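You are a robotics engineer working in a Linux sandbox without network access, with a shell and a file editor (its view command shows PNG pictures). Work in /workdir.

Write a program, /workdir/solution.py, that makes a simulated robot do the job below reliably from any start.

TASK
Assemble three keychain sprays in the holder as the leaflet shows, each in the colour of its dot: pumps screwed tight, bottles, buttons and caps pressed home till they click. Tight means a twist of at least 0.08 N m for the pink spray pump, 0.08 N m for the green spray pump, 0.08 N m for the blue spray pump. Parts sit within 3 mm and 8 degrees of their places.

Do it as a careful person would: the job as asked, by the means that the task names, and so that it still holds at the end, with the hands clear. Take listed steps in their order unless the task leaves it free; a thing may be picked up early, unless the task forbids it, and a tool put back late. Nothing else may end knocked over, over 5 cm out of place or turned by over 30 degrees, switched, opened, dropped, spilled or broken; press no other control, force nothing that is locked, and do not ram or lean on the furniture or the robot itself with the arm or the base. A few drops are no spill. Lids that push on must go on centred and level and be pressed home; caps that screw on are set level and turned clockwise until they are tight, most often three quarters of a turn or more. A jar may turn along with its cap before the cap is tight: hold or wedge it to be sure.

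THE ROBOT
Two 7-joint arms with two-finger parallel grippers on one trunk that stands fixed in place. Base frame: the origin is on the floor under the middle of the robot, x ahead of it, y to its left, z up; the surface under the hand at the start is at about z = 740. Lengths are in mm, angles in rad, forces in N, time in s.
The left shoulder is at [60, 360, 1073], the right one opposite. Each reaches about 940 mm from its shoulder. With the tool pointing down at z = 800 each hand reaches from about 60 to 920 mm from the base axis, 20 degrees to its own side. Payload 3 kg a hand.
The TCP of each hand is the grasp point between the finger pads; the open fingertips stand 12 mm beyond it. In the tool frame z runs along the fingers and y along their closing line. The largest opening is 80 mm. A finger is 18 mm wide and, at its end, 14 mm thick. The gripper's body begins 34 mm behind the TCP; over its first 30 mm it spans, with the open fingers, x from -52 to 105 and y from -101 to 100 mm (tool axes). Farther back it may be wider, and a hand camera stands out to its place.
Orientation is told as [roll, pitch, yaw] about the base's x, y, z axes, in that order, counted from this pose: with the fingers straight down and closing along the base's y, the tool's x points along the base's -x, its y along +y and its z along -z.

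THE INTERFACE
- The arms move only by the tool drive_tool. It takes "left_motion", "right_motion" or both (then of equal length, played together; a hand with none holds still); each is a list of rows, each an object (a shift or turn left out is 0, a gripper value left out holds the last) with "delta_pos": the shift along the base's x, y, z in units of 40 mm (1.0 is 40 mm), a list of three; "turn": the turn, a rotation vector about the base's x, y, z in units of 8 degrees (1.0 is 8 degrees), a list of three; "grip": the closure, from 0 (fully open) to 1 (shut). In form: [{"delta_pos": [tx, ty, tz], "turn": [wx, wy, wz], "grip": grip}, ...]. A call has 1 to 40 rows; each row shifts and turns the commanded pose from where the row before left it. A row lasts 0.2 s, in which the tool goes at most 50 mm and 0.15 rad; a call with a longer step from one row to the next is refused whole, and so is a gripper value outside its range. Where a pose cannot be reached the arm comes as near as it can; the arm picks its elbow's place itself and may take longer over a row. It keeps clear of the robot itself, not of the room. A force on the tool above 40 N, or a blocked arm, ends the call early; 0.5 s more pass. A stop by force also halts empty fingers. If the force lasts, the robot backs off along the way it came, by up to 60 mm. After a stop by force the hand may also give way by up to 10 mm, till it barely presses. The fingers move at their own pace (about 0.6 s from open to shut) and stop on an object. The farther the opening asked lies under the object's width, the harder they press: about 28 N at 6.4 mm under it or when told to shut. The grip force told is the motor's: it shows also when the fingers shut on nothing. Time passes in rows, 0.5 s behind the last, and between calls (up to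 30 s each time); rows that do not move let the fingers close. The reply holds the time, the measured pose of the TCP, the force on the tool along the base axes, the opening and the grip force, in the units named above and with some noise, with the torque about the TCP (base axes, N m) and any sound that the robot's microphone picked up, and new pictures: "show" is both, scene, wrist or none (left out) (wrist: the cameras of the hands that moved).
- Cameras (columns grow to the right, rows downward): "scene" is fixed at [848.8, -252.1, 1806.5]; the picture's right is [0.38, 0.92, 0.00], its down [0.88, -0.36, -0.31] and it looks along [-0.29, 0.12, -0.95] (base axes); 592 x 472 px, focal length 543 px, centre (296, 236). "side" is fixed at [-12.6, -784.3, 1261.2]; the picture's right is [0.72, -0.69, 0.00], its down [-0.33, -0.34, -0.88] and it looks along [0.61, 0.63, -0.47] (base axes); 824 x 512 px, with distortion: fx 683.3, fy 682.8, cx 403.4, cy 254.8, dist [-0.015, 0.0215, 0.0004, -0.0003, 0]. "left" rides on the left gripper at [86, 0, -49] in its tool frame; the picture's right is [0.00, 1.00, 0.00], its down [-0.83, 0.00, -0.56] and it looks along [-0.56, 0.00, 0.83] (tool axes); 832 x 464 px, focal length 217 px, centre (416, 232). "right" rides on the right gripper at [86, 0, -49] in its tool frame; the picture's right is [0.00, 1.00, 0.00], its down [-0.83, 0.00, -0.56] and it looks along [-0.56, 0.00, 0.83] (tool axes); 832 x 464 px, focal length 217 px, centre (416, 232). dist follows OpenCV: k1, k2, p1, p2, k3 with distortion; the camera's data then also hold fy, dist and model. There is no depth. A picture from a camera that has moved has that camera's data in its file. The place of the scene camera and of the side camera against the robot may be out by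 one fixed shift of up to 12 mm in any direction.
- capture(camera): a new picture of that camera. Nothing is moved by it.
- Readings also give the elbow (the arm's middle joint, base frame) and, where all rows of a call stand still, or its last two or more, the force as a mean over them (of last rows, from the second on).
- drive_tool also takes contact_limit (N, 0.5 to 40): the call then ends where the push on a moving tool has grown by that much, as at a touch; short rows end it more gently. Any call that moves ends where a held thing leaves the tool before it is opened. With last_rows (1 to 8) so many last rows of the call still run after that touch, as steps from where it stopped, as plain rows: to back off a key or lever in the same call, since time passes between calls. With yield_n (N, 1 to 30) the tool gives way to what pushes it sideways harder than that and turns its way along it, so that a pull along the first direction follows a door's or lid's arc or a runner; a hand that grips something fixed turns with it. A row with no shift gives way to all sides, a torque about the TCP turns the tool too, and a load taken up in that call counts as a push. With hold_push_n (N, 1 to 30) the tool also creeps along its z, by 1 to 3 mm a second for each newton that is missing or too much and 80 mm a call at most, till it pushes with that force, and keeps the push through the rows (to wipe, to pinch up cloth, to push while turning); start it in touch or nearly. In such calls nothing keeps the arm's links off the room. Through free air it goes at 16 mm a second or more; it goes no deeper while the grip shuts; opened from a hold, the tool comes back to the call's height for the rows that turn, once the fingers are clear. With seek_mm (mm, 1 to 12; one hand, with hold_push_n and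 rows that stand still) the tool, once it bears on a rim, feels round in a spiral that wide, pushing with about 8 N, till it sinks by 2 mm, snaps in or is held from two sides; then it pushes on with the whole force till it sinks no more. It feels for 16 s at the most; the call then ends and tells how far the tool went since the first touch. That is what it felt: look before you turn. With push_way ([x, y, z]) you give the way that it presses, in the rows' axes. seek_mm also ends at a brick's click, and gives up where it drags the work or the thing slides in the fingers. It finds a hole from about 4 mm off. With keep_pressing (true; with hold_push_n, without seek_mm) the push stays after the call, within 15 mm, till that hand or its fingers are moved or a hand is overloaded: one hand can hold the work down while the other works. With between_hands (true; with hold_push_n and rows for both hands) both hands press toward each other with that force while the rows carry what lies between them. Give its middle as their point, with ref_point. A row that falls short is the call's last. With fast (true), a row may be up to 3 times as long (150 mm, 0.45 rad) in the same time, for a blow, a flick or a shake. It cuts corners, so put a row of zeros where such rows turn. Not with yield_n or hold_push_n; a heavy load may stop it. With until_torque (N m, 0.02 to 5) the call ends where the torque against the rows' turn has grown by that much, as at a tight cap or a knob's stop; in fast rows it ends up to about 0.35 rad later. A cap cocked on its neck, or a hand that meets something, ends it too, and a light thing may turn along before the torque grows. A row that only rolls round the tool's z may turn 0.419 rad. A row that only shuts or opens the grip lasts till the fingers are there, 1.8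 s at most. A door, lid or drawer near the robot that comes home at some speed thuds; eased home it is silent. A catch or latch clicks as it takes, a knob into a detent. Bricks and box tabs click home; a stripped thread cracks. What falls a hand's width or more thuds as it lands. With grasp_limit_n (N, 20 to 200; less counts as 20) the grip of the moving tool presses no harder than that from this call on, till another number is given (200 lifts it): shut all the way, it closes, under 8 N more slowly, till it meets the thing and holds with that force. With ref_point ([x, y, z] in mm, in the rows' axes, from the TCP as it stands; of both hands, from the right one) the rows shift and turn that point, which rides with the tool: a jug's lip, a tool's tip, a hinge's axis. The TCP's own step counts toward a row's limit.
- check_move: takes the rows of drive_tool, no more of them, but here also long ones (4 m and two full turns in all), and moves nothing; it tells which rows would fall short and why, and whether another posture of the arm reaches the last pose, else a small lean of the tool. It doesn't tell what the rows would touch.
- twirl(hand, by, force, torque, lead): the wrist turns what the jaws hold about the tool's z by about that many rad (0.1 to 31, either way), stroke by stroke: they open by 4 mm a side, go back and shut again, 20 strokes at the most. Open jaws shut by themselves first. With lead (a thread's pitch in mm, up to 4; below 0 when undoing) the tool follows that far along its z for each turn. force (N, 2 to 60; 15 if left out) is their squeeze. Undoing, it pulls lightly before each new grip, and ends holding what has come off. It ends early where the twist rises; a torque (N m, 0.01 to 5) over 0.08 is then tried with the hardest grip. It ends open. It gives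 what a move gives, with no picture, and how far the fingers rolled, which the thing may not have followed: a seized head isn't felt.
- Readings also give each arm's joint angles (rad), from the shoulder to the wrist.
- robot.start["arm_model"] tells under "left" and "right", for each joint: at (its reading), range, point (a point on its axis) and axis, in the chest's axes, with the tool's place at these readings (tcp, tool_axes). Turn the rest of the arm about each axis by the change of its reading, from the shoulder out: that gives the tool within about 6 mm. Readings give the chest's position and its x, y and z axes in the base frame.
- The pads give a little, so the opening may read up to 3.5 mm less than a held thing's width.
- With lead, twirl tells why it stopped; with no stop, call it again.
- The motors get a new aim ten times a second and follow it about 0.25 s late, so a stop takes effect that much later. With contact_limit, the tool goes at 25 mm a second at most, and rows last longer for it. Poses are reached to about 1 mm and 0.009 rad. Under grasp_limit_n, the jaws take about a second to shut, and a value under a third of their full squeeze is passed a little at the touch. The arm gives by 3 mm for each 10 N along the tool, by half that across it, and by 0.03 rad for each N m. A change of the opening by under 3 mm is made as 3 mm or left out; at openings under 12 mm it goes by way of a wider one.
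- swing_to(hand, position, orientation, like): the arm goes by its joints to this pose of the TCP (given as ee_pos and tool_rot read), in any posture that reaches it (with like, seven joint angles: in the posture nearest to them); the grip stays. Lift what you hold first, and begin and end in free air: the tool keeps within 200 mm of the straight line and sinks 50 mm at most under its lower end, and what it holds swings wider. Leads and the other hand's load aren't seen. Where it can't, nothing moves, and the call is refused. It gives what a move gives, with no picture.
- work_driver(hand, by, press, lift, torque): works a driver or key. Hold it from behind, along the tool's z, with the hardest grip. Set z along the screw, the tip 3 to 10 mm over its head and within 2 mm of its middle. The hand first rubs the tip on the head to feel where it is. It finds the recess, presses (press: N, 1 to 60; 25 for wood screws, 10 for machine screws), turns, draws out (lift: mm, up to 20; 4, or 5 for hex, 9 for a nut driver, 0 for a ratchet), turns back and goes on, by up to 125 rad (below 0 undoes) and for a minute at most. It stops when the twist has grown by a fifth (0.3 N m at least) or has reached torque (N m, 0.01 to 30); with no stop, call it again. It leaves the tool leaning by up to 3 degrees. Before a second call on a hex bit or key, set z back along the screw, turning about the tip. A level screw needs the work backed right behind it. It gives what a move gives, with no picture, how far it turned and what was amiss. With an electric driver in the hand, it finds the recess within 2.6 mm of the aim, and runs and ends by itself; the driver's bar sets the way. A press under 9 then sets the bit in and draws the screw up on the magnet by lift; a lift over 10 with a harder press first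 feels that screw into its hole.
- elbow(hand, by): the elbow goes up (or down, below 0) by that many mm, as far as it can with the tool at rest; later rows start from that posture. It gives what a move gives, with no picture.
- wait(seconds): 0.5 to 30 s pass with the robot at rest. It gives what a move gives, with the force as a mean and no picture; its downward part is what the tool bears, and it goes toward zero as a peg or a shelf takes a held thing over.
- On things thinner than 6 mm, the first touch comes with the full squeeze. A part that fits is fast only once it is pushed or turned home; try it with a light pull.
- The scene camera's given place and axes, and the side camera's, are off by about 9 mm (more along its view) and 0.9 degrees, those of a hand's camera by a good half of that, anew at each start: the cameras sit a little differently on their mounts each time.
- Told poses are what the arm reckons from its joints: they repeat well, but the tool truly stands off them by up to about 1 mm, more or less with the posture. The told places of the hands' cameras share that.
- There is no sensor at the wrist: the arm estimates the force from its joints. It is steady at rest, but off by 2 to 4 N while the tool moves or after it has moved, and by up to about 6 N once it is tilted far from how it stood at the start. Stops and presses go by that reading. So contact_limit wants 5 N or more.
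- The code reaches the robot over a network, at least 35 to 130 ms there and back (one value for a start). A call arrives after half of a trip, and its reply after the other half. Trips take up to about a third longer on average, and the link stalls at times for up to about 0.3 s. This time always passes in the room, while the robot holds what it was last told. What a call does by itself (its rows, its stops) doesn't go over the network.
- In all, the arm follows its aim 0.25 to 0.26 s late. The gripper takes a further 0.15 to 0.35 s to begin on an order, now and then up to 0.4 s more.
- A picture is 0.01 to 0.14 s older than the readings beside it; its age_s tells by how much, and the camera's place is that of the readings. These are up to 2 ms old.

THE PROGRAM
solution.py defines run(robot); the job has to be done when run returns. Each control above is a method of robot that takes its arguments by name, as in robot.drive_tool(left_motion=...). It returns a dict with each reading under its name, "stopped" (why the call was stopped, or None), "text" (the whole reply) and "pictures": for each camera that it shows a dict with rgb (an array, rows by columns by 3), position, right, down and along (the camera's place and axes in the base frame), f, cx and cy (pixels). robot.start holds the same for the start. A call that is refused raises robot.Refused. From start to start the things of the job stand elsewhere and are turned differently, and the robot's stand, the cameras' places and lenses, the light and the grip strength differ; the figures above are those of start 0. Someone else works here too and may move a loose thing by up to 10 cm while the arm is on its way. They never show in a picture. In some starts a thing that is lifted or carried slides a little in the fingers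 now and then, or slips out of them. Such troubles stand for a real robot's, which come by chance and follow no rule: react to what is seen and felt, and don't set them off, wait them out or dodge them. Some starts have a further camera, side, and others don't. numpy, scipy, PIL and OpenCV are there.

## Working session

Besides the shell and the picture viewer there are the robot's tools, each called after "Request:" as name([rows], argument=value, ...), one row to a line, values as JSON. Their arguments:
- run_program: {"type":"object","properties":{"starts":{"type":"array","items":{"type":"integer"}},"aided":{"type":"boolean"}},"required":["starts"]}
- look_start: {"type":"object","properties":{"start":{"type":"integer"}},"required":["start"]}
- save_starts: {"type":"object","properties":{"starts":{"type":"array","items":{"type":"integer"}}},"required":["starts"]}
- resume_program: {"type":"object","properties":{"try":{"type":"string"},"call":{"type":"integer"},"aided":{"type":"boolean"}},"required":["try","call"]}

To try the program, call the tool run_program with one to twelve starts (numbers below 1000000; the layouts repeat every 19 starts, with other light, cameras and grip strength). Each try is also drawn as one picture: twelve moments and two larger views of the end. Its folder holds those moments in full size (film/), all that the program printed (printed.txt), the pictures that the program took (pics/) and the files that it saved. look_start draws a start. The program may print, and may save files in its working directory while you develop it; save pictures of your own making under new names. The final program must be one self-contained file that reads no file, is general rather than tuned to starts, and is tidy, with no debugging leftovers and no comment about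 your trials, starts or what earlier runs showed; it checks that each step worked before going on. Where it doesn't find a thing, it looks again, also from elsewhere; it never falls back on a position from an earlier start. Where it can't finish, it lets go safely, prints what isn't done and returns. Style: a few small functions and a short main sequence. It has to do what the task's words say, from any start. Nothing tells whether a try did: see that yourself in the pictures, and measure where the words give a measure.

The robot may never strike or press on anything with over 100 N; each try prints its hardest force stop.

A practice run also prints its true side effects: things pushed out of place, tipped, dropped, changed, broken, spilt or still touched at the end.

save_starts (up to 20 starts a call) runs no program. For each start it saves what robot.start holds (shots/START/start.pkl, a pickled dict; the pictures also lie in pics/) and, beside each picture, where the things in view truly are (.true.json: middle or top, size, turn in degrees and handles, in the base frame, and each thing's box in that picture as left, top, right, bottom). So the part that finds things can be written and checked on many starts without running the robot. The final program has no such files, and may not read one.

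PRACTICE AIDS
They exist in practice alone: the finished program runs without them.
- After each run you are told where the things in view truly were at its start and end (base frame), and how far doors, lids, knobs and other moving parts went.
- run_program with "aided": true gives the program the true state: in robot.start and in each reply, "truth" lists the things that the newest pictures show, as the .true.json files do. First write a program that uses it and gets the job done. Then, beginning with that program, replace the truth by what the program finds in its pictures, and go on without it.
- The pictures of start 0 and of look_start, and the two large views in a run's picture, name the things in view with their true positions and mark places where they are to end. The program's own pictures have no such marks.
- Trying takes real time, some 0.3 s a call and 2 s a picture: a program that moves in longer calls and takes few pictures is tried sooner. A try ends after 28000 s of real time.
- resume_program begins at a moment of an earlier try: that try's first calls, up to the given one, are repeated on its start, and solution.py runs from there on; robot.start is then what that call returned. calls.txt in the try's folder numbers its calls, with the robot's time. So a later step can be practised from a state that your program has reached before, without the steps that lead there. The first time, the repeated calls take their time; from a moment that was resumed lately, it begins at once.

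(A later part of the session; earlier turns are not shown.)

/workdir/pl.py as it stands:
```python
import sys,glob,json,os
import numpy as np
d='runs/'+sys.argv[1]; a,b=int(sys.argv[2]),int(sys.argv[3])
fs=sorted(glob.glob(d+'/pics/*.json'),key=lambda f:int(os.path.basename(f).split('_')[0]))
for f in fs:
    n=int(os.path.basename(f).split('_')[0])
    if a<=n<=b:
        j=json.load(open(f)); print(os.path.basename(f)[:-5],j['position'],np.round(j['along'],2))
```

Request:
run_program(starts=[240,241,242,243,244,245,246,247,248,249,250,255])

```text
start 240: the program ran to its end; ended at 1304 s after 784 calls; force stops 0; side effects: none; picture: runs/038_start240/film.png
truly, at the start (base frame, mm): pink bottle bumper middle [547.0, 420.0, 756.0], turned 95.0 degrees; pink key ring collar middle [543.0, 351.0, 762.0], turned -180.0 degrees; green bottle bumper middle [552.0, 120.0, 759.0], turned -33.0 degrees; green key ring collar middle [543.0, 211.0, 762.0], turned -180.0 degrees; blue bottle bumper middle [719.0, -14.0, 759.0], turned 79.0 degrees; blue key ring collar middle [543.0, 281.0, 762.0], turned -180.0 degrees; pink mini bottle middle [710.0, 276.0, 765.0], turned -49.0 degrees; pink spray pump middle [652.0, -419.0, 751.0], turned -92.0 degrees; pink spray button middle [451.0, -375.0, 746.0], turned -138.0 degrees; pink dust cap middle [485.0, 84.0, 760.0], turned -44.0 degrees; green mini bottle middle [620.0, 366.0, 765.0], turned -51.0 degrees; green spray pump middle [560.0, 37.0, 760.0], turned 138.0 degrees; green spray button middle [665.0, -160.0, 754.0], turned -126.0 degrees; green dust cap middle [567.0, -235.0, 760.0], turned -84.0 degrees; blue mini bottle middle [774.0, 382.0, 763.0], turned 0.0 degrees; blue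 spray pump middle [600.0, -150.0, 760.0], turned 102.0 degrees
truly, at the end (base frame, mm): pink bottle bumper middle [641.0, 86.0, 769.0], turned 89.0 degrees; pink key ring collar middle [630.0, 86.0, 830.0], turned -177.0 degrees; green bottle bumper middle [641.0, 6.0, 769.0], turned 1.0 degrees; green key ring collar middle [629.0, 6.0, 830.0], turned -179.0 degrees; blue bottle bumper middle [641.0, -74.0, 769.0], turned 0.0 degrees; blue key ring collar middle [628.0, -74.0, 829.0], turned 180.0 degrees; pink mini bottle middle [641.0, 86.0, 802.0], turned 89.0 degrees; pink spray pump middle [641.0, 86.0, 814.0], turned 32.0 degrees; pink spray button middle [641.0, 86.0, 861.0], turned -89.0 degrees; pink dust cap middle [641.0, 86.0, 860.0], turned -43.0 degrees; green mini bottle middle [641.0, 6.0, 802.0], turned -179.0 degrees; green spray pump middle [641.0, 6.0, 814.0], turned 91.0 degrees; green spray button middle [641.0, 6.0, 861.0], turned -89.0 degrees; green dust cap middle [641.0, 6.0, 860.0], turned -84.0 degrees; blue mini bottle middle [641.0, -74.0, 802.0], turned 180.0 degrees; blue spray pump middle [641.0, -74.0, 814.0], turned -91.0 degrees

start 241: the program ran to its end; ended at 1401 s after 817 calls; force stops 0; side effects: none; picture: runs/038_start241/film.png
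truly, at the start (base frame, mm): pink bottle bumper middle [622.0, 389.0, 759.0], turned -158.0 degrees; pink key ring collar middle [443.0, 351.0, 762.0], turned -180.0 degrees; green bottle bumper middle [583.0, 276.0, 759.0], turned 15.0 degrees; green key ring collar middle [443.0, 211.0, 762.0], turned -180.0 degrees; blue bottle bumper middle [642.0, 115.0, 759.0], turned -13.0 degrees; blue key ring collar middle [443.0, 281.0, 762.0], turned -180.0 degrees; pink mini bottle middle [658.0, 23.0, 765.0], turned 22.0 degrees; pink spray pump middle [387.0, -152.0, 760.0], turned 151.0 degrees; pink spray button middle [585.0, -198.0, 754.0], turned 144.0 degrees; pink dust cap middle [493.0, -304.0, 760.0], turned -19.0 degrees; green mini bottle middle [368.0, 316.0, 764.0], turned -180.0 degrees; green spray pump middle [394.0, -398.0, 760.0], turned -167.0 degrees; green spray button middle [565.0, -367.0, 754.0], turned -95.0 degrees; green dust cap middle [625.0, -123.0, 760.0], turned 151.0 degrees; blue mini bottle middle [511.0, 224.0, 765.0], turned -102.0 degrees; blue spray pump middle [521.0, -388.0, 760.0], turned -140.0 degrees
truly, at the end (base frame, mm): pink bottle bumper middle [541.0, 87.0, 769.0], turned -89.0 degrees; pink key ring collar middle [528.0, 87.0, 829.0], turned -179.0 degrees; green bottle bumper middle [541.0, 7.0, 769.0], turned -1.0 degrees; green key ring collar middle [529.0, 6.0, 830.0], turned -179.0 degrees; blue bottle bumper middle [541.0, -73.0, 769.0], turned 0.0 degrees; blue key ring collar middle [529.0, -73.0, 830.0], turned 179.0 degrees; pink mini bottle middle [541.0, 87.0, 802.0], turned 91.0 degrees; pink spray pump middle [541.0, 87.0, 814.0], turned -89.0 degrees; pink spray button middle [541.0, 87.0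, 861.0], turned -94.0 degrees; pink dust cap middle [541.0, 87.0, 860.0], turned -19.0 degrees; green mini bottle middle [541.0, 7.0, 802.0], turned 179.0 degrees; green spray pump middle [541.0, 7.0, 814.0], turned -84.0 degrees; green spray button middle [541.0, 7.0, 861.0], turned -89.0 degrees; green dust cap middle [541.0, 7.0, 860.0], turned 150.0 degrees; blue mini bottle middle [541.0, -73.0, 802.0], turned -179.0 degrees; blue spray pump middle [541.0, -73.0, 814.0], turned -89.0 degrees
Trouble: the pink collar slipped out of the hand

start 242: the program ran to its end; ended at 1383 s after 802 calls; force stops 0; side effects: none; picture: runs/038_start242/film.png
truly, at the start (base frame, mm): pink bottle bumper middle [465.0, 40.0, 757.0], turned -162.0 degrees; pink key ring collar middle [543.0, 351.0, 762.0], turned 180.0 degrees; green bottle bumper middle [561.0, 75.0, 759.0], turned -9.0 degrees; green key ring collar middle [543.0, 211.0, 762.0], turned -180.0 degrees; blue bottle bumper middle [740.0, 113.0, 759.0], turned 24.0 degrees; blue key ring collar middle [543.0, 281.0, 762.0], turned -180.0 degrees; pink mini bottle middle [481.0, 393.0, 765.0], turned 165.0 degrees; pink spray pump middle [532.0, -104.0, 760.0], turned 114.0 degrees; pink spray button middle [493.0, -150.0, 754.0], turned 108.0 degrees; pink dust cap middle [776.0, -314.0, 752.0], turned 137.0 degrees; green mini bottle middle [655.0, 414.0, 764.0], turned 90.0 degrees; green spray pump middle [570.0, -197.0, 760.0], turned 14.0 degrees; green spray button middle [615.0, -304.0, 754.0], turned 61.0 degrees; green dust cap middle [690.0, -376.0, 760.0], turned -159.0 degrees; blue mini bottle middle [565.0, 420.0, 762.0], turned 91.0 degrees; blue spray pump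 middle [478.0, -266.0, 752.0], turned -37.0 degrees
truly, at the end (base frame, mm): pink bottle bumper middle [642.0, 86.0, 769.0], turned -90.0 degrees; pink key ring collar middle [629.0, 86.0, 830.0], turned 180.0 degrees; green bottle bumper middle [641.0, 6.0, 769.0], turned 0.0 degrees; green key ring collar middle [628.0, 7.0, 829.0], turned 180.0 degrees; blue bottle bumper middle [641.0, -73.0, 769.0], turned 0.0 degrees; blue key ring collar middle [628.0, -74.0, 829.0], turned 178.0 degrees; pink mini bottle middle [642.0, 86.0, 802.0], turned 90.0 degrees; pink spray pump middle [641.0, 86.0, 814.0], turned -91.0 degrees; pink spray button middle [641.0, 86.0, 861.0], turned -89.0 degrees; pink dust cap middle [641.0, 86.0, 860.0], turned 137.0 degrees; green mini bottle middle [641.0, 6.0, 802.0], turned -180.0 degrees; green spray pump middle [641.0, 6.0, 814.0], turned -90.0 degrees; green spray button middle [641.0, 6.0, 861.0], turned -89.0 degrees; green dust cap middle [641.0, 6.0, 860.0], turned 171.0 degrees; blue mini bottle middle [641.0, -73.0, 802.0], turned 180.0 degrees; blue spray pump middle [641.0, -73.0, 814.0], turned -91.0 degrees

start 243: the program ran to its end; ended at 1523 s after 874 calls; force stops 0; side effects: none; picture: runs/038_start243/film.png
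truly, at the start (base frame, mm): pink bottle bumper middle [526.0, 37.0, 759.0], turned 111.0 degrees; pink key ring collar middle [593.0, 351.0, 762.0], turned 180.0 degrees; green bottle bumper middle [558.0, 140.0, 759.0], turned -105.0 degrees; green key ring collar middle [593.0, 211.0, 762.0], turned -180.0 degrees; blue bottle bumper middle [559.0, -29.0, 759.0], turned -36.0 degrees; blue key ring collar middle [593.0, 281.0, 762.0], turned -180.0 degrees; pink mini bottle middle [604.0, 71.0, 765.0], turned 110.0 degrees; pink spray pump middle [825.0, -96.0, 751.0], turned -7.0 degrees; pink spray button middle [587.0, 27.0, 754.0], turned -136.0 degrees; pink dust cap middle [757.0, -134.0, 760.0], turned 166.0 degrees; green mini bottle middle [681.0, 296.0, 765.0], turned 25.0 degrees; green spray pump middle [743.0, -399.0, 760.0], turned -158.0 degrees; green spray button middle [543.0, -350.0, 754.0], turned -42.0 degrees; green dust cap middle [503.0, -101.0, 751.0], turned -90.0 degrees; blue mini bottle middle [849.0, 264.0, 757.0], turned 17.0 degrees; blue spray pump middle [620.0, -313.0, 760.0], turned 123.0 degrees
truly, at the end (base frame, mm): pink bottle bumper middle [691.0, 86.0, 769.0], turned 91.0 degrees; pink key ring collar middle [680.0, 85.0, 830.0], turned -178.0 degrees; green bottle bumper middle [691.0, 5.0, 769.0], turned -90.0 degrees; green key ring collar middle [679.0, 6.0, 830.0], turned 180.0 degrees; blue bottle bumper middle [691.0, -74.0, 769.0], turned -1.0 degrees; blue key ring collar middle [680.0, -74.0, 830.0], turned 180.0 degrees; pink mini bottle middle [691.0, 86.0, 802.0], turned 91.0 degrees; pink spray pump middle [691.0, 86.0, 814.0], turned -32.0 degrees; pink spray button middle [691.0, 86.0, 861.0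], turned -91.0 degrees; pink dust cap middle [691.0, 86.0, 860.0], turned 167.0 degrees; green mini bottle middle [691.0, 5.0, 802.0], turned 180.0 degrees; green spray pump middle [691.0, 5.0, 814.0], turned 22.0 degrees; green spray button middle [691.0, 5.0, 861.0], turned -90.0 degrees; green dust cap middle [691.0, 5.0, 860.0], turned 167.0 degrees; blue mini bottle middle [691.0, -74.0, 802.0], turned 89.0 degrees; blue spray pump middle [691.0, -74.0, 814.0], turned -27.0 degrees

start 244: the program ran to its end; ended at 1845 s after 1045 calls; force stops 0; side effects: none; picture: runs/038_start244/film.png
truly, at the start (base frame, mm): pink bottle bumper middle [428.0, 488.0, 759.0], turned 172.0 degrees; pink key ring collar middle [493.0, 451.0, 762.0], turned -180.0 degrees; green bottle bumper middle [421.0, 270.0, 758.0], turned -129.0 degrees; green key ring collar middle [493.0, 311.0, 762.0], turned -180.0 degrees; blue bottle bumper middle [692.0, 190.0, 759.0], turned -4.0 degrees; blue key ring collar middle [493.0, 381.0, 762.0], turned -180.0 degrees; pink mini bottle middle [669.0, 30.0, 765.0], turned 166.0 degrees; pink spray pump middle [577.0, -120.0, 760.0], turned 52.0 degrees; pink spray button middle [457.0, -183.0, 754.0], turned 120.0 degrees; pink dust cap middle [457.0, 146.0, 760.0], turned -87.0 degrees; green mini bottle middle [480.0, 503.0, 765.0], turned 85.0 degrees; green spray pump middle [618.0, -266.0, 760.0], turned 146.0 degrees; green spray button middle [722.0, -82.0, 747.0], turned -88.0 degrees; green dust cap middle [665.0, -291.0, 760.0], turned -146.0 degrees; blue mini bottle middle [458.0, 200.0, 765.0], turned 142.0 degrees; blue spray pump middle [456.0, -49.0, 760.0], turned 127.0 degrees
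truly, at the end (base frame, mm): pink bottle bumper middle [592.0, 186.0, 769.0], turned 180.0 degrees; pink key ring collar middle [580.0, 186.0, 830.0], turned 178.0 degrees; green bottle bumper middle [591.0, 106.0, 769.0], turned -89.0 degrees; green key ring collar middle [578.0, 105.0, 829.0], turned -180.0 degrees; blue bottle bumper middle [591.0, 26.0, 769.0], turned 0.0 degrees; blue key ring collar middle [579.0, 25.0, 830.0], turned -179.0 degrees; pink mini bottle middle [592.0, 186.0, 802.0], turned 89.0 degrees; pink spray pump middle [592.0, 186.0, 814.0], turned -88.0 degrees; pink spray button middle [592.0, 186.0, 861.0], turned -91.0 degrees; pink dust cap middle [592.0, 186.0, 860.0], turned -91.0 degrees; green mini bottle middle [591.0, 106.0, 802.0], turned -179.0 degrees; green spray pump middle [591.0, 106.0, 814.0], turned -93.0 degrees; green spray button middle [591.0, 106.0, 861.0], turned -74.0 degrees; green dust cap middle [591.0, 106.0, 860.0], turned -86.0 degrees; blue mini bottle middle [591.0, 26.0, 802.0], turned 180.0 degrees; blue spray pump middle [591.0, 26.0, 814.0], turned -91.0 degrees
Trouble: the pink collar is not where it was
Trouble: the right hand met something
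Trouble: there is no room to pass the pink pump on

start 245: the program ran to its end; ended at 2197 s after 1236 calls; force stops 0; side effects: none; picture: runs/038_start245/film.png
truly, at the start (base frame, mm): pink bottle bumper middle [823.0, 265.0, 757.0], turned 174.0 degrees; pink key ring collar middle [593.0, 351.0, 762.0], turned -180.0 degrees; green bottle bumper middle [520.0, 176.0, 758.0], turned 123.0 degrees; green key ring collar middle [593.0, 211.0, 762.0], turned -180.0 degrees; blue bottle bumper middle [515.0, 279.0, 757.0], turned 109.0 degrees; blue key ring collar middle [593.0, 281.0, 762.0], turned -180.0 degrees; pink mini bottle middle [675.0, 191.0, 765.0], turned -32.0 degrees; pink spray pump middle [561.0, -82.0, 760.0], turned 92.0 degrees; pink spray button middle [592.0, -235.0, 754.0], turned -87.0 degrees; pink dust cap middle [638.0, -234.0, 760.0], turned 6.0 degrees; green mini bottle middle [725.0, 338.0, 765.0], turned 73.0 degrees; green spray pump middle [761.0, 121.0, 760.0], turned 160.0 degrees; green spray button middle [776.0, -157.0, 754.0], turned -177.0 degrees; green dust cap middle [749.0, -12.0, 760.0], turned 165.0 degrees; blue mini bottle middle [835.0, 341.0, 761.0], turned 0.0 degrees; blue spray pump middle [740.0, -324.0, 760.0], turned -175.0 degrees
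truly, at the end (base frame, mm): pink bottle bumper middle [656.0, 80.0, 769.0], turned 174.0 degrees; pink key ring collar middle [643.0, 81.0, 830.0], turned 179.0 degrees; green bottle bumper middle [649.0, 1.0, 769.0], turned 86.0 degrees; green key ring collar middle [636.0, 1.0, 829.0], turned 176.0 degrees; blue bottle bumper middle [642.0, -80.0, 769.0], turned 175.0 degrees; blue key ring collar middle [629.0, -78.0, 829.0], turned 175.0 degrees; pink mini bottle middle [656.0, 80.0, 802.0], turned 84.0 degrees; pink spray pump middle [656.0, 80.0, 814.0], turned -92.0 degrees; pink spray button middle [527.0, -230.0, 754.0], turned -92.0 degrees; pink dust cap middle [573.0, -233.0, 760.0], turned 1.0 degrees; green mini bottle middle [649.0, 1.0, 802.0], turned 176.0 degrees; green spray pump middle [649.0, 1.0, 814.0], turned 98.0 degrees; green spray button middle [496.0, -146.0, 754.0], turned 180.0 degrees; green dust cap middle [705.0, -23.0, 760.0], turned 159.0 degrees; blue mini bottle middle [642.0, -80.0, 802.0], turned 175.0 degrees; blue spray pump middle [707.0, -280.0, 802.0], turned -171.0 degrees
Trouble: -0.0012499999999999734 is not a number from 0 to 1
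Trouble: the fingers missed the blue pump
Trouble: the blue pump slipped out of the hand
Trouble: the blue pump was not found
Trouble: the right arm finds no place to look from
Trouble: the blue pump was not found
Trouble: the blue pump was not found
Trouble: the right arm finds no place to look from
Trouble: the blue pump was not found
Trouble: the blue pump was not found
Trouble: the right arm finds no place to look from
Trouble: the blue pump was not found
Trouble: the blue pump was not found
Trouble: the right arm finds no place to look from
Trouble: the blue pump was not found
Trouble: the blue pump was not found
Trouble: the right arm finds no place to look from
Trouble: the blue pump was not found
Trouble: the blue pump was not found
Trouble: the right arm finds no place to look from
Not done: blue pump, pink button, green button, blue button, pink cap, green cap, blue cap

start 246: the program ran to its end; ended at 1371 s after 802 calls; force stops 0; side effects: none; picture: runs/038_start246/film.png
truly, at the start (base frame, mm): pink bottle bumper middle [556.0, -15.0, 759.0], turned -38.0 degrees; pink key ring collar middle [543.0, 301.0, 762.0], turned -180.0 degrees; green bottle bumper middle [544.0, 59.0, 759.0], turned -21.0 degrees; green key ring collar middle [543.0, 161.0, 762.0], turned -180.0 degrees; blue bottle bumper middle [512.0, -112.0, 759.0], turned 175.0 degrees; blue key ring collar middle [543.0, 231.0, 762.0], turned -180.0 degrees; pink mini bottle middle [485.0, 69.0, 765.0], turned -4.0 degrees; pink spray pump middle [747.0, -509.0, 752.0], turned 132.0 degrees; pink spray button middle [677.0, -363.0, 754.0], turned 148.0 degrees; pink dust cap middle [566.0, -200.0, 760.0], turned 82.0 degrees; green mini bottle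 middle [731.0, 40.0, 765.0], turned 115.0 degrees; green spray pump middle [744.0, -208.0, 760.0], turned -93.0 degrees; green spray button middle [668.0, -414.0, 754.0], turned 149.0 degrees; green dust cap middle [736.0, -153.0, 760.0], turned 95.0 degrees; blue mini bottle middle [477.0, 203.0, 765.0], turned 164.0 degrees; blue spray pump middle [544.0, -285.0, 760.0], turned 173.0 degrees
truly, at the end (base frame, mm): pink bottle bumper middle [641.0, 37.0, 769.0], turned -90.0 degrees; pink key ring collar middle [630.0, 36.0, 830.0], turned -178.0 degrees; green bottle bumper middle [641.0, -43.0, 769.0], turned 0.0 degrees; green key ring collar middle [629.0, -43.0, 830.0], turned 179.0 degrees; blue bottle bumper middle [641.0, -123.0, 769.0], turned 180.0 degrees; blue key ring collar middle [629.0, -124.0, 830.0], turned 179.0 degrees; pink mini bottle middle [641.0, 37.0, 802.0], turned 90.0 degrees; pink spray pump middle [641.0, 37.0, 814.0], turned -162.0 degrees; pink spray button middle [641.0, 37.0, 861.0], turned -89.0 degrees; pink dust cap middle [641.0, 37.0, 860.0], turned 82.0 degrees; green mini bottle middle [641.0, -43.0, 802.0], turned -180.0 degrees; green spray pump middle [641.0, -43.0, 814.0], turned -88.0 degrees; green spray button middle [642.0, -43.0, 861.0], turned -94.0 degrees; green dust cap middle [642.0, -43.0, 860.0], turned 96.0 degrees; blue mini bottle middle [641.0, -123.0, 802.0], turned 180.0 degrees; blue spray pump middle [641.0, -123.0, 814.0], turned -88.0 degrees

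start 247: the program ran to its end; ended at 1615 s after 950 calls; force stops 0; side effects: none; picture: runs/038_start247/film.png
truly, at the start (base frame, mm): pink bottle bumper middle [554.0, 93.0, 759.0], turned -150.0 degrees; pink key ring collar middle [543.0, 301.0, 762.0], turned -180.0 degrees; green bottle bumper middle [605.0, 328.0, 759.0], turned -78.0 degrees; green key ring collar middle [543.0, 161.0, 762.0], turned -180.0 degrees; blue bottle bumper middle [608.0, 238.0, 759.0], turned -13.0 degrees; blue key ring collar middle [543.0, 231.0, 762.0], turned -180.0 degrees; pink mini bottle middle [465.0, 3.0, 764.0], turned -180.0 degrees; pink spray pump middle [557.0, -564.0, 751.0], turned -139.0 degrees; pink spray button middle [559.0, -159.0, 754.0], turned -73.0 degrees; pink dust cap middle [636.0, -436.0, 760.0], turned 125.0 degrees; green mini bottle middle [735.0, 175.0, 765.0], turned -11.0 degrees; green spray pump middle [758.0, -6.0, 760.0], turned -66.0 degrees; green spray button middle [716.0, -452.0, 746.0], turned 178.0 degrees; green dust cap middle [484.0, -381.0, 760.0], turned 144.0 degrees; blue mini bottle middle [682.0, 221.0, 765.0], turned 57.0 degrees; blue spray pump middle [778.0, -345.0, 760.0], turned -47.0 degrees
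truly, at the end (base frame, mm): pink bottle bumper middle [641.0, 37.0, 769.0], turned -89.0 degrees; pink key ring collar middle [630.0, 37.0, 830.0], turned -179.0 degrees; green bottle bumper middle [642.0, -43.0, 769.0], turned -90.0 degrees; green key ring collar middle [630.0, -43.0, 830.0], turned 178.0 degrees; blue bottle bumper middle [641.0, -124.0, 769.0], turned 1.0 degrees; blue key ring collar middle [629.0, -124.0, 830.0], turned -180.0 degrees; pink mini bottle middle [641.0, 37.0, 802.0], turned 91.0 degrees; pink spray pump middle [641.0, 37.0, 814.0], turned -146.0 degrees; pink spray button middle [641.0, 37.0, 861.0], turned -91.0 degrees; pink dust cap middle [641.0, 37.0, 860.0], turned 125.0 degrees; green mini bottle middle [642.0, -43.0, 802.0], turned -180.0 degrees; green spray pump middle [642.0, -43.0, 814.0], turned -92.0 degrees; green spray button middle [642.0, -43.0, 861.0], turned -93.0 degrees; green dust cap middle [642.0, -43.0, 860.0], turned 144.0 degrees; blue mini bottle middle [641.0, -124.0, 802.0], turned -179.0 degrees; blue spray pump middle [641.0, -124.0, 814.0], turned -115.0 degrees
Trouble: the blue button slipped out of the hand

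start 248: the program ran to its end; ended at 1386 s after 826 calls; force stops 0; side effects: none; picture: runs/038_start248/film.png
truly, at the start (base frame, mm): pink bottle bumper middle [699.0, 248.0, 759.0], turned 5.0 degrees; pink key ring collar middle [493.0, 301.0, 762.0], turned 180.0 degrees; green bottle bumper middle [611.0, 170.0, 759.0], turned 74.0 degrees; green key ring collar middle [493.0, 161.0, 762.0], turned -180.0 degrees; blue bottle bumper middle [497.0, -107.0, 759.0], turned -64.0 degrees; blue key ring collar middle [493.0, 231.0, 762.0], turned -180.0 degrees; pink mini bottle middle [595.0, 342.0, 765.0], turned 82.0 degrees; pink spray pump middle [433.0, -252.0, 760.0], turned 147.0 degrees; pink spray button middle [652.0, -146.0, 754.0], turned -46.0 degrees; pink dust cap middle [606.0, -257.0, 760.0], turned 151.0 degrees; green mini bottle middle [454.0, 385.0, 757.0], turned 86.0 degrees; green spray pump middle [684.0, -3.0, 760.0], turned 19.0 degrees; green spray button middle [447.0, -430.0, 754.0], turned -158.0 degrees; green dust cap middle [514.0, 15.0, 760.0], turned 93.0 degrees; blue mini bottle middle [529.0, 352.0, 765.0], turned 102.0 degrees; blue spray pump middle [528.0, -264.0, 760.0], turned 26.0 degrees
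truly, at the end (base frame, mm): pink bottle bumper middle [591.0, 37.0, 769.0], turned 0.0 degrees; pink key ring collar middle [579.0, 36.0, 830.0], turned 178.0 degrees; green bottle bumper middle [591.0, -44.0, 769.0], turned 1.0 degrees; green key ring collar middle [579.0, -44.0, 830.0], turned -178.0 degrees; blue bottle bumper middle [591.0, -123.0, 769.0], turned -90.0 degrees; blue key ring collar middle [578.0, -124.0, 830.0], turned -179.0 degrees; pink mini bottle middle [591.0, 37.0, 802.0], turned 90.0 degrees; pink spray pump middle [591.0, 37.0, 814.0], turned -90.0 degrees; pink spray button middle [591.0, 37.0, 861.0], turned -91.0 degrees; pink dust cap middle [591.0, 37.0, 860.0], turned 151.0 degrees; green mini bottle middle [591.0, -44.0, 802.0], turned -89.0 degrees; green spray pump middle [591.0, -44.0, 814.0], turned -85.0 degrees; green spray button middle [591.0, -44.0, 861.0], turned -91.0 degrees; green dust cap middle [591.0, -44.0, 860.0], turned -177.0 degrees; blue mini bottle middle [591.0, -123.0, 802.0], turned 180.0 degrees; blue spray pump middle [591.0, -123.0, 814.0], turned -87.0 degrees

start 249: the program ran to its end; ended at 1421 s after 828 calls; force stops 0; side effects: none; picture: runs/038_start249/film.png
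truly, at the start (base frame, mm): pink bottle bumper middle [667.0, 210.0, 759.0], turned -160.0 degrees; pink key ring collar middle [543.0, 301.0, 762.0], turned -180.0 degrees; green bottle bumper middle [628.0, 371.0, 756.0], turned 85.0 degrees; green key ring collar middle [543.0, 161.0, 762.0], turned -180.0 degrees; blue bottle bumper middle [468.0, 42.0, 757.0], turned -170.0 degrees; blue key ring collar middle [543.0, 231.0, 762.0], turned -180.0 degrees; pink mini bottle middle [725.0, -63.0, 765.0], turned -176.0 degrees; pink spray pump middle [665.0, -508.0, 751.0], turned 125.0 degrees; pink spray button middle [775.0, -402.0, 746.0], turned -128.0 degrees; pink dust cap middle [656.0, -280.0, 760.0], turned -43.0 degrees; green mini bottle middle [617.0, 300.0, 765.0], turned -173.0 degrees; green spray pump middle [739.0, -450.0, 752.0], turned 164.0 degrees; green spray button middle [668.0, -218.0, 754.0], turned 13.0 degrees; green dust cap middle [531.0, -455.0, 752.0], turned -161.0 degrees; blue mini bottle middle [745.0, 172.0, 765.0], turned 167.0 degrees; blue spray pump middle [498.0, -175.0, 760.0], turned -56.0 degrees
truly, at the end (base frame, mm): pink bottle bumper middle [641.0, 36.0, 769.0], turned -91.0 degrees; pink key ring collar middle [629.0, 37.0, 830.0], turned -180.0 degrees; green bottle bumper middle [641.0, -44.0, 769.0], turned 90.0 degrees; green key ring collar middle [629.0, -45.0, 830.0], turned -179.0 degrees; blue bottle bumper middle [641.0, -124.0, 769.0], turned -180.0 degrees; blue key ring collar middle [628.0, -123.0, 829.0], turned 179.0 degrees; pink mini bottle middle [641.0, 36.0, 802.0], turned -91.0 degrees; pink spray pump middle [641.0, 36.0, 814.0], turned 106.0 degrees; pink spray button middle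 [641.0, 36.0, 861.0], turned -91.0 degrees; pink dust cap middle [641.0, 36.0, 860.0], turned -44.0 degrees; green mini bottle middle [641.0, -44.0, 802.0], turned -180.0 degrees; green spray pump middle [641.0, -44.0, 814.0], turned -91.0 degrees; green spray button middle [641.0, -44.0, 861.0], turned -90.0 degrees; green dust cap middle [641.0, -44.0, 860.0], turned -160.0 degrees; blue mini bottle middle [641.0, -124.0, 802.0], turned -180.0 degrees; blue spray pump middle [641.0, -124.0, 814.0], turned -88.0 degrees

start 250: the program ran to its end; ended at 1365 s after 782 calls; force stops 0; side effects: none; picture: runs/038_start250/film.png
truly, at the start (base frame, mm): pink bottle bumper middle [489.0, 89.0, 759.0], turned 56.0 degrees; pink key ring collar middle [493.0, 401.0, 762.0], turned -180.0 degrees; green bottle bumper middle [616.0, 413.0, 759.0], turned -76.0 degrees; green key ring collar middle [493.0, 261.0, 762.0], turned -180.0 degrees; blue bottle bumper middle [713.0, 391.0, 759.0], turned -139.0 degrees; blue key ring collar middle [493.0, 331.0, 762.0], turned -180.0 degrees; pink mini bottle middle [706.0, 208.0, 765.0], turned -90.0 degrees; pink spray pump middle [468.0, -99.0, 760.0], turned 40.0 degrees; pink spray button middle [522.0, -246.0, 754.0], turned 99.0 degrees; pink dust cap middle [526.0, -122.0, 760.0], turned 78.0 degrees; green mini bottle middle [438.0, 264.0, 765.0], turned -73.0 degrees; green spray pump middle [701.0, 58.0, 760.0], turned 110.0 degrees; green spray button middle [570.0, -102.0, 754.0], turned -165.0 degrees; green dust cap middle [432.0, 74.0, 760.0], turned -27.0 degrees; blue mini bottle middle [646.0, 257.0, 765.0], turned 102.0 degrees; blue spray pump middle [605.0, -354.0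, 752.0], turned 115.0 degrees
truly, at the end (base frame, mm): pink bottle bumper middle [591.0, 137.0, 769.0], turned 90.0 degrees; pink key ring collar middle [580.0, 137.0, 830.0], turned 178.0 degrees; green bottle bumper middle [591.0, 56.0, 769.0], turned -90.0 degrees; green key ring collar middle [578.0, 56.0, 829.0], turned -180.0 degrees; blue bottle bumper middle [591.0, -23.0, 769.0], turned -90.0 degrees; blue key ring collar middle [579.0, -23.0, 830.0], turned -178.0 degrees; pink mini bottle middle [591.0, 137.0, 802.0], turned 90.0 degrees; pink spray pump middle [591.0, 137.0, 814.0], turned -76.0 degrees; pink spray button middle [591.0, 137.0, 861.0], turned -90.0 degrees; pink dust cap middle [591.0, 137.0, 860.0], turned 76.0 degrees; green mini bottle middle [591.0, 56.0, 802.0], turned 180.0 degrees; green spray pump middle [591.0, 56.0, 814.0], turned -86.0 degrees; green spray button middle [591.0, 56.0, 861.0], turned -87.0 degrees; green dust cap middle [591.0, 56.0, 860.0], turned -27.0 degrees; blue mini bottle middle [591.0, -23.0, 802.0], turned -180.0 degrees; blue spray pump middle [591.0, -23.0, 814.0], turned -91.0 degrees

start 255: the program ran to its end; ended at 1387 s after 801 calls; force stops 0; side effects: none; picture: runs/038_start255/film.png
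truly, at the start (base frame, mm): pink bottle bumper middle [727.0, 143.0, 759.0], turned 105.0 degrees; pink key ring collar middle [543.0, 301.0, 762.0], turned -180.0 degrees; green bottle bumper middle [689.0, 270.0, 759.0], turned -15.0 degrees; green key ring collar middle [543.0, 161.0, 762.0], turned -180.0 degrees; blue bottle bumper middle [739.0, -120.0, 759.0], turned 155.0 degrees; blue key ring collar middle [543.0, 231.0, 762.0], turned -180.0 degrees; pink mini bottle middle [478.0, 104.0, 765.0], turned 177.0 degrees; pink spray pump middle [630.0, -436.0, 760.0], turned -85.0 degrees; pink spray button middle [540.0, -195.0, 754.0], turned -9.0 degrees; pink dust cap middle [744.0, -172.0, 760.0], turned 5.0 degrees; green mini bottle middle [482.0, 323.0, 765.0], turned -164.0 degrees; green spray pump middle [549.0, -49.0, 760.0], turned 101.0 degrees; green spray button middle [554.0, -268.0, 754.0], turned 94.0 degrees; green dust cap middle [562.0, -401.0, 760.0], turned 30.0 degrees; blue mini bottle middle [804.0, 304.0, 757.0], turned -17.0 degrees; blue spray pump middle [459.0, -273.0, 751.0], turned -171.0 degrees
truly, at the end (base frame, mm): pink bottle bumper middle [641.0, 37.0, 769.0], turned -179.0 degrees; pink key ring collar middle [629.0, 37.0, 829.0], turned -178.0 degrees; green bottle bumper middle [641.0, -43.0, 769.0], turned -91.0 degrees; green key ring collar middle [630.0, -43.0, 830.0], turned 179.0 degrees; blue bottle bumper middle [641.0, -123.0, 769.0], turned 90.0 degrees; blue key ring collar middle [628.0, -123.0, 829.0], turned 179.0 degrees; pink mini bottle middle [641.0, 37.0, 802.0], turned 90.0 degrees; pink spray pump middle [641.0, 37.0, 814.0], turned -87.0 degrees; pink spray button middle [641.0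, 37.0, 861.0], turned -93.0 degrees; pink dust cap middle [641.0, 37.0, 860.0], turned 5.0 degrees; green mini bottle middle [641.0, -43.0, 802.0], turned 179.0 degrees; green spray pump middle [641.0, -43.0, 814.0], turned -91.0 degrees; green spray button middle [641.0, -43.0, 861.0], turned -90.0 degrees; green dust cap middle [641.0, -43.0, 860.0], turned 28.0 degrees; blue mini bottle middle [641.0, -123.0, 802.0], turned -90.0 degrees; blue spray pump middle [641.0, -123.0, 815.0], turned 38.0 degrees
```

```bash
cd /workdir; python pl.py 038_start245 400 700 | awk '{printf "%s | ", $0} NR%2==0{print ""}' | cut -c1-130 | head -50; python pl.py 038_start244 800 1200 | awk '{printf "%s | ", $0} NR%2==0{print ""}' | cut -c1-130; grep -n -i refus runs/038_start245/calls.txt
```

```text
401_left [789.0, 383.5, 869.0] [-0.43 -0.36 -0.83] | 403_left [715.0, 385.1, 868.4] [-0.43 -0.36 -0.83] | 
406_left [567.8, 299.3, 867.9] [ 0.53  0.2  -0.83] | 409_left [572.0, 315.9, 866.2] [ 0.5   0.06 -0.86] | 
424_left [638.2, 216.2, 869.1] [ 0.53  0.19 -0.83] | 427_left [785.0, 300.6, 869.3] [-0.43 -0.36 -0.83] | 
431_left [614.2, 225.3, 860.4] [ 0.56  0.06 -0.82] | 443_left [611.5, 94.5, 840.0] [ 0.   -0.98 -0.18] | 
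444_right [523.7, -103.2, 966.4] [ 0.56  0.58 -0.59] | 455_right [694.5, -79.4, 915.2] [-0.    0.56 -0.83] | 
459_left [452.5, 118.4, 877.9] [ 0.78 -0.36 -0.51] | 468_right [695.1, -77.6, 862.0] [ 0.    0.55 -0.83] | 
470_right [694.1, -78.2, 901.3] [-0.    0.55 -0.84] | 474_right [539.5, -397.2, 868.4] [ 0.09  0.55 -0.83] | 
477_right [510.8, -238.4, 868.0] [ 0.28 -0.49 -0.83] | 480_right [452.9, -315.0, 861.3] [ 0.56  0.01 -0.83] | 
492_right [610.5, -95.4, 839.9] [-0.    0.98 -0.18] | 493_left [525.2, 103.0, 966.6] [ 0.56 -0.59 -0.58] | 
504_left [694.8, 10.4, 915.3] [ 0.01 -0.56 -0.83] | 508_right [451.3, -188.3, 880.1] [ 0.77  0.37 -0.51] | 
518_left [695.9, 9.0, 860.4] [ 0.01 -0.55 -0.83] | 520_left [695.8, 8.6, 896.8] [ 0.   -0.55 -0.84] | 
526_left [591.6, 435.3, 863.7] [ 0.09 -0.55 -0.83] | 529_left [563.1, 275.0, 863.6] [ 0.28  0.49 -0.83] | 
532_left [521.7, 348.8, 863.4] [ 0.56  0.01 -0.83] | 539_left [609.3, 83.9, 937.6] [ 0.56  0.   -0.83] | 
545_left [609.6, 85.3, 935.7] [ 0.56  0.   -0.83] | 549_left [608.0, 83.8, 907.1] [ 0.56  0.   -0.83] | 
553_left [519.7, 209.7, 863.6] [ 0.56  0.   -0.83] | 556_left [672.6, 265.0, 863.5] [-0.43 -0.36 -0.83] | 
560_left [523.1, 209.9, 863.4] [ 0.56 -0.   -0.83] | 568_left [610.2, 5.9, 938.8] [ 0.56  0.   -0.83] | 
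574_left [609.6, 4.5, 935.9] [ 0.56  0.01 -0.83] | 577_left [609.4, 5.3, 907.6] [ 0.56  0.   -0.83] | 
583_left [519.8, 281.3, 864.2] [ 0.56 -0.   -0.83] | 586_left [671.6, 335.3, 863.5] [-0.43 -0.36 -0.83] | 
590_left [522.9, 279.0, 863.9] [ 0.56  0.   -0.83] | 599_left [610.0, -74.3, 937.8] [ 0.57  0.   -0.82] | 
605_left [610.7, -75.1, 935.7] [ 0.56  0.   -0.83] | 608_left [609.2, -75.0, 907.7] [ 0.57  0.   -0.82] | 
615_right [499.0, -79.9, 859.3] [ 0.56 -0.   -0.83] | 619_right [651.3, -136.1, 859.6] [-0.43  0.36 -0.83] | 
623_right [472.3, -96.3, 855.9] [ 0.56  0.07 -0.83] | 635_right [610.2, -95.9, 840.3] [ 0.    0.98 -0.19] | 
636_left [525.4, 101.9, 966.1] [ 0.56 -0.58 -0.59] | 648_left [609.5, 84.6, 1004.9] [ 0.56  0.01 -0.83] | 
652_right [808.5, -155.8, 982.0] [-0.37  0.78 -0.51] | 663_left [755.7, 145.2, 947.4] [-0.41 -0.38 -0.83] | 
667_left [608.6, 85.6, 908.0] [ 0.56  0.   -0.83] | 676_left [609.8, 84.9, 906.6] [ 0.56  0.   -0.83] | 
680_left [672.4, 125.5, 889.0] [ 0.53 -0.19 -0.83] | 684_left [876.0, 140.6, 859.8] [-0.53 -0.19 -0.83] | 
687_left [780.7, 214.6, 859.0] [-0.06 -0.58 -0.81] | 700_left [611.8, 94.4, 840.8] [-0.   -0.98 -0.19] | 
801_right [552.1, -256.9, 891.9] [ 0.56 -0.   -0.83] | 803_right [615.3, -385.4, 862.4] [ 0.1   0.55 -0.83] | 
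806_right [507.2, -315.0, 832.4] [ 0.69  0.32 -0.65] | 817_right [509.3, -92.4, 827.1] [ 0.    1.   -0.06] | 
818_left [425.8, 118.7, 953.6] [ 0.56 -0.66 -0.5 ] | 829_left [506.0, 103.4, 1008.2] [ 0.56 -0.01 -0.83] | 
834_right [701.4, -141.3, 981.1] [-0.36  0.78 -0.51] | 844_left [648.8, 169.0, 949.0] [-0.37 -0.43 -0.82] | 
849_left [506.3, 103.9, 909.0] [ 0.57 -0.01 -0.82] | 854_right [393.0, -44.3, 860.3] [ 0.56 -0.   -0.83] | 
857_right [544.7, -99.6, 860.4] [-0.43  0.36 -0.83] | 861_right [361.6, -63.8, 856.3] [ 0.56  0.09 -0.83] | 
872_right [509.3, -96.7, 839.8] [ 0.    0.98 -0.19] | 873_left [425.8, 103.2, 966.9] [ 0.56 -0.59 -0.58] | 
884_left [506.0, 24.0, 1007.5] [ 0.56 -0.01 -0.83] | 888_right [702.0, -220.6, 982.4] [-0.36  0.78 -0.51] | 
899_left [653.9, 84.1, 949.6] [-0.41 -0.39 -0.83] | 903_left [506.2, 23.7, 908.3] [ 0.56 -0.   -0.83] | 
908_right [369.1, -185.4, 849.5] [ 0.56 -0.   -0.83] | 911_right [521.6, -240.5, 849.4] [-0.43  0.36 -0.83] | 
914_right [521.5, -129.9, 849.3] [-0.43 -0.37 -0.83] | 917_right [530.4, -142.6, 855.3] [-0.49 -0.28 -0.83] | 
927_right [503.6, 182.4, 958.9] [ 0.56 -0.   -0.83] | 933_right [504.0, 183.5, 967.6] [ 0.56 -0.01 -0.83] | 
936_right [504.4, 184.1, 936.4] [ 0.56 -0.01 -0.83] | 942_right [449.2, -198.4, 850.1] [ 0.56 -0.   -0.83] | 
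945_right [600.7, -253.6, 850.5] [-0.43  0.36 -0.83] | 947_right [601.3, -143.2, 850.0] [-0.43 -0.37 -0.82] | 
951_right [440.2, -200.8, 854.5] [ 0.56  0.02 -0.83] | 964_right [509.4, -96.5, 839.8] [-0.    0.98 -0.19] | 
965_left [426.2, 93.6, 952.5] [ 0.56 -0.58 -0.58] | 977_left [593.0, 189.3, 967.1] [-0.01 -0.56 -0.83] | 
983_left [592.0, 189.4, 973.1] [ 0.   -0.56 -0.83] | 986_left [506.6, 104.1, 938.9] [ 0.56 -0.01 -0.83] | 
991_right [388.2, -256.6, 850.7] [ 0.56 -0.   -0.83] | 994_right [540.0, -312.0, 850.6] [-0.43  0.36 -0.83] | 
996_right [539.8, -201.4, 849.9] [-0.43 -0.37 -0.82] | 999_right [545.9, -304.0, 855.5] [-0.47  0.31 -0.83] | 
1007_right [503.9, 23.9, 959.4] [ 0.56 -0.   -0.83] | 1013_right [503.7, 24.4, 967.8] [ 0.56 -0.01 -0.83] | 
1016_right [504.0, 23.7, 937.7] [ 0.56 -0.   -0.83] | 1022_left [372.9, 142.7, 860.2] [ 0.56 -0.   -0.83] | 
1025_left [525.1, 199.0, 859.8] [-0.43 -0.36 -0.83] | 1029_left [526.4, 199.9, 865.1] [-0.43 -0.36 -0.83] | 
1036_left [659.7, 238.5, 974.6] [-0.43 -0.36 -0.83] | 1048_left [660.8, 239.1, 963.2] [-0.44 -0.36 -0.82] | 
1053_right [372.1, -121.3, 858.7] [ 0.56 -0.01 -0.83] | 1056_right [524.3, -177.3, 858.6] [-0.43  0.36 -0.83] | 
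1059_right [523.2, -177.4, 862.6] [-0.43  0.36 -0.83] | 1068_right [655.9, 47.2, 973.1] [-0.43  0.36 -0.83] | 
1076_right [655.9, 48.3, 960.8] [-0.43  0.35 -0.83] | 1083_left [428.3, 65.7, 861.4] [ 0.56 -0.   -0.83] | 
1089_left [599.9, 65.9, 861.6] [-0.56 -0.01 -0.83] | 1095_left [428.6, 65.7, 865.3] [ 0.56 -0.   -0.83] | 
1102_left [506.1, 24.7, 975.0] [ 0.56 -0.01 -0.83] | 1109_left [505.1, 22.8, 962.6] [ 0.56 -0.   -0.83] | 
```

View /workdir/runs/038_start245/film.png

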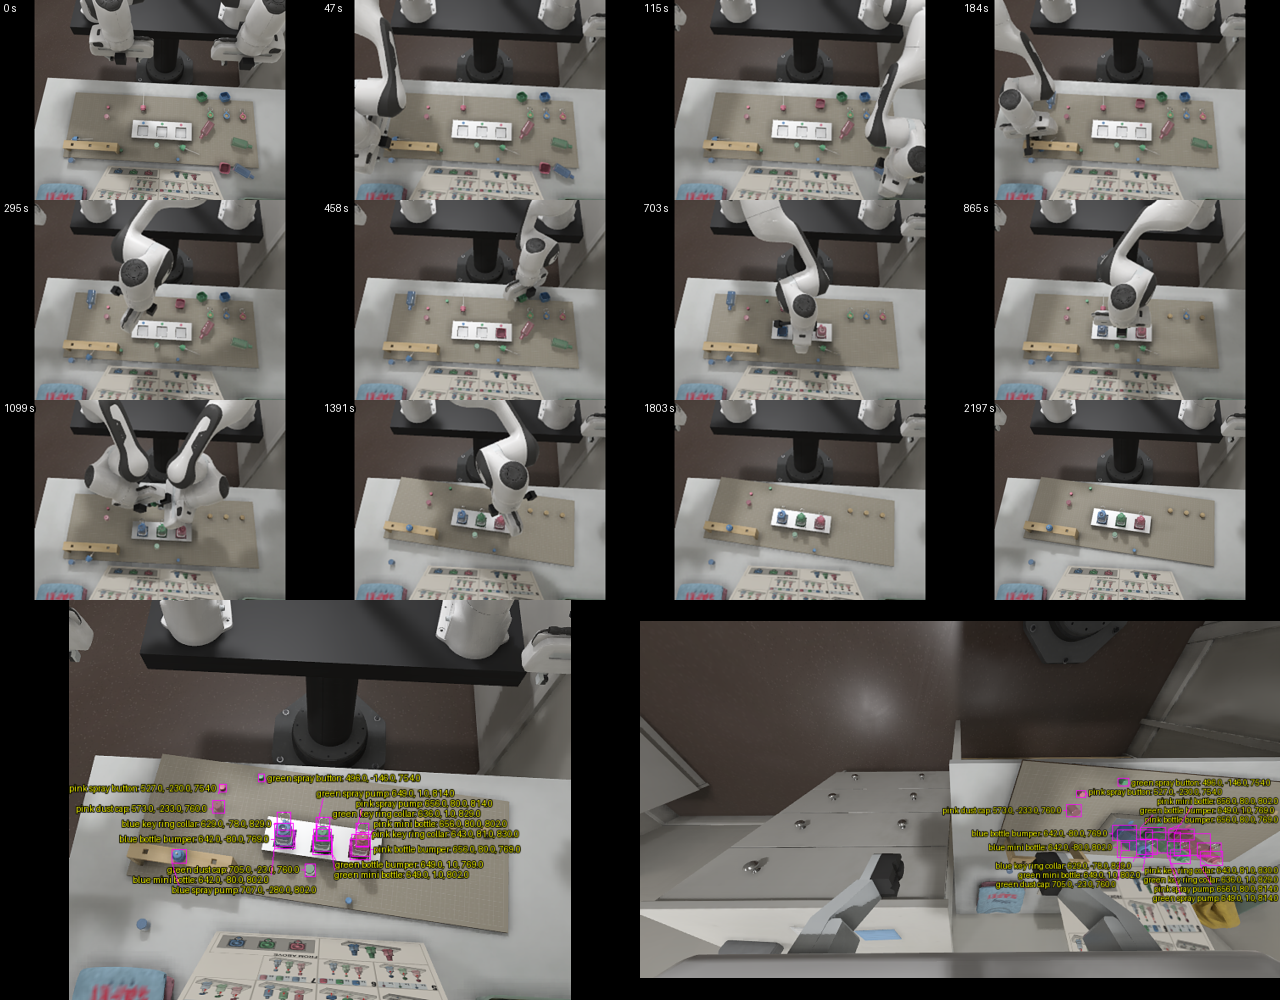

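Request:
save_starts(starts=[244,245])

```text
shots/244: start.pkl, pics/000_scene.true.json, pics/000_right.true.json, pics/000_left.true.json, pics/000_side.true.json
shots/245: start.pkl, pics/000_scene.true.json, pics/000_right.true.json, pics/000_left.true.json, pics/000_side.true.json
```

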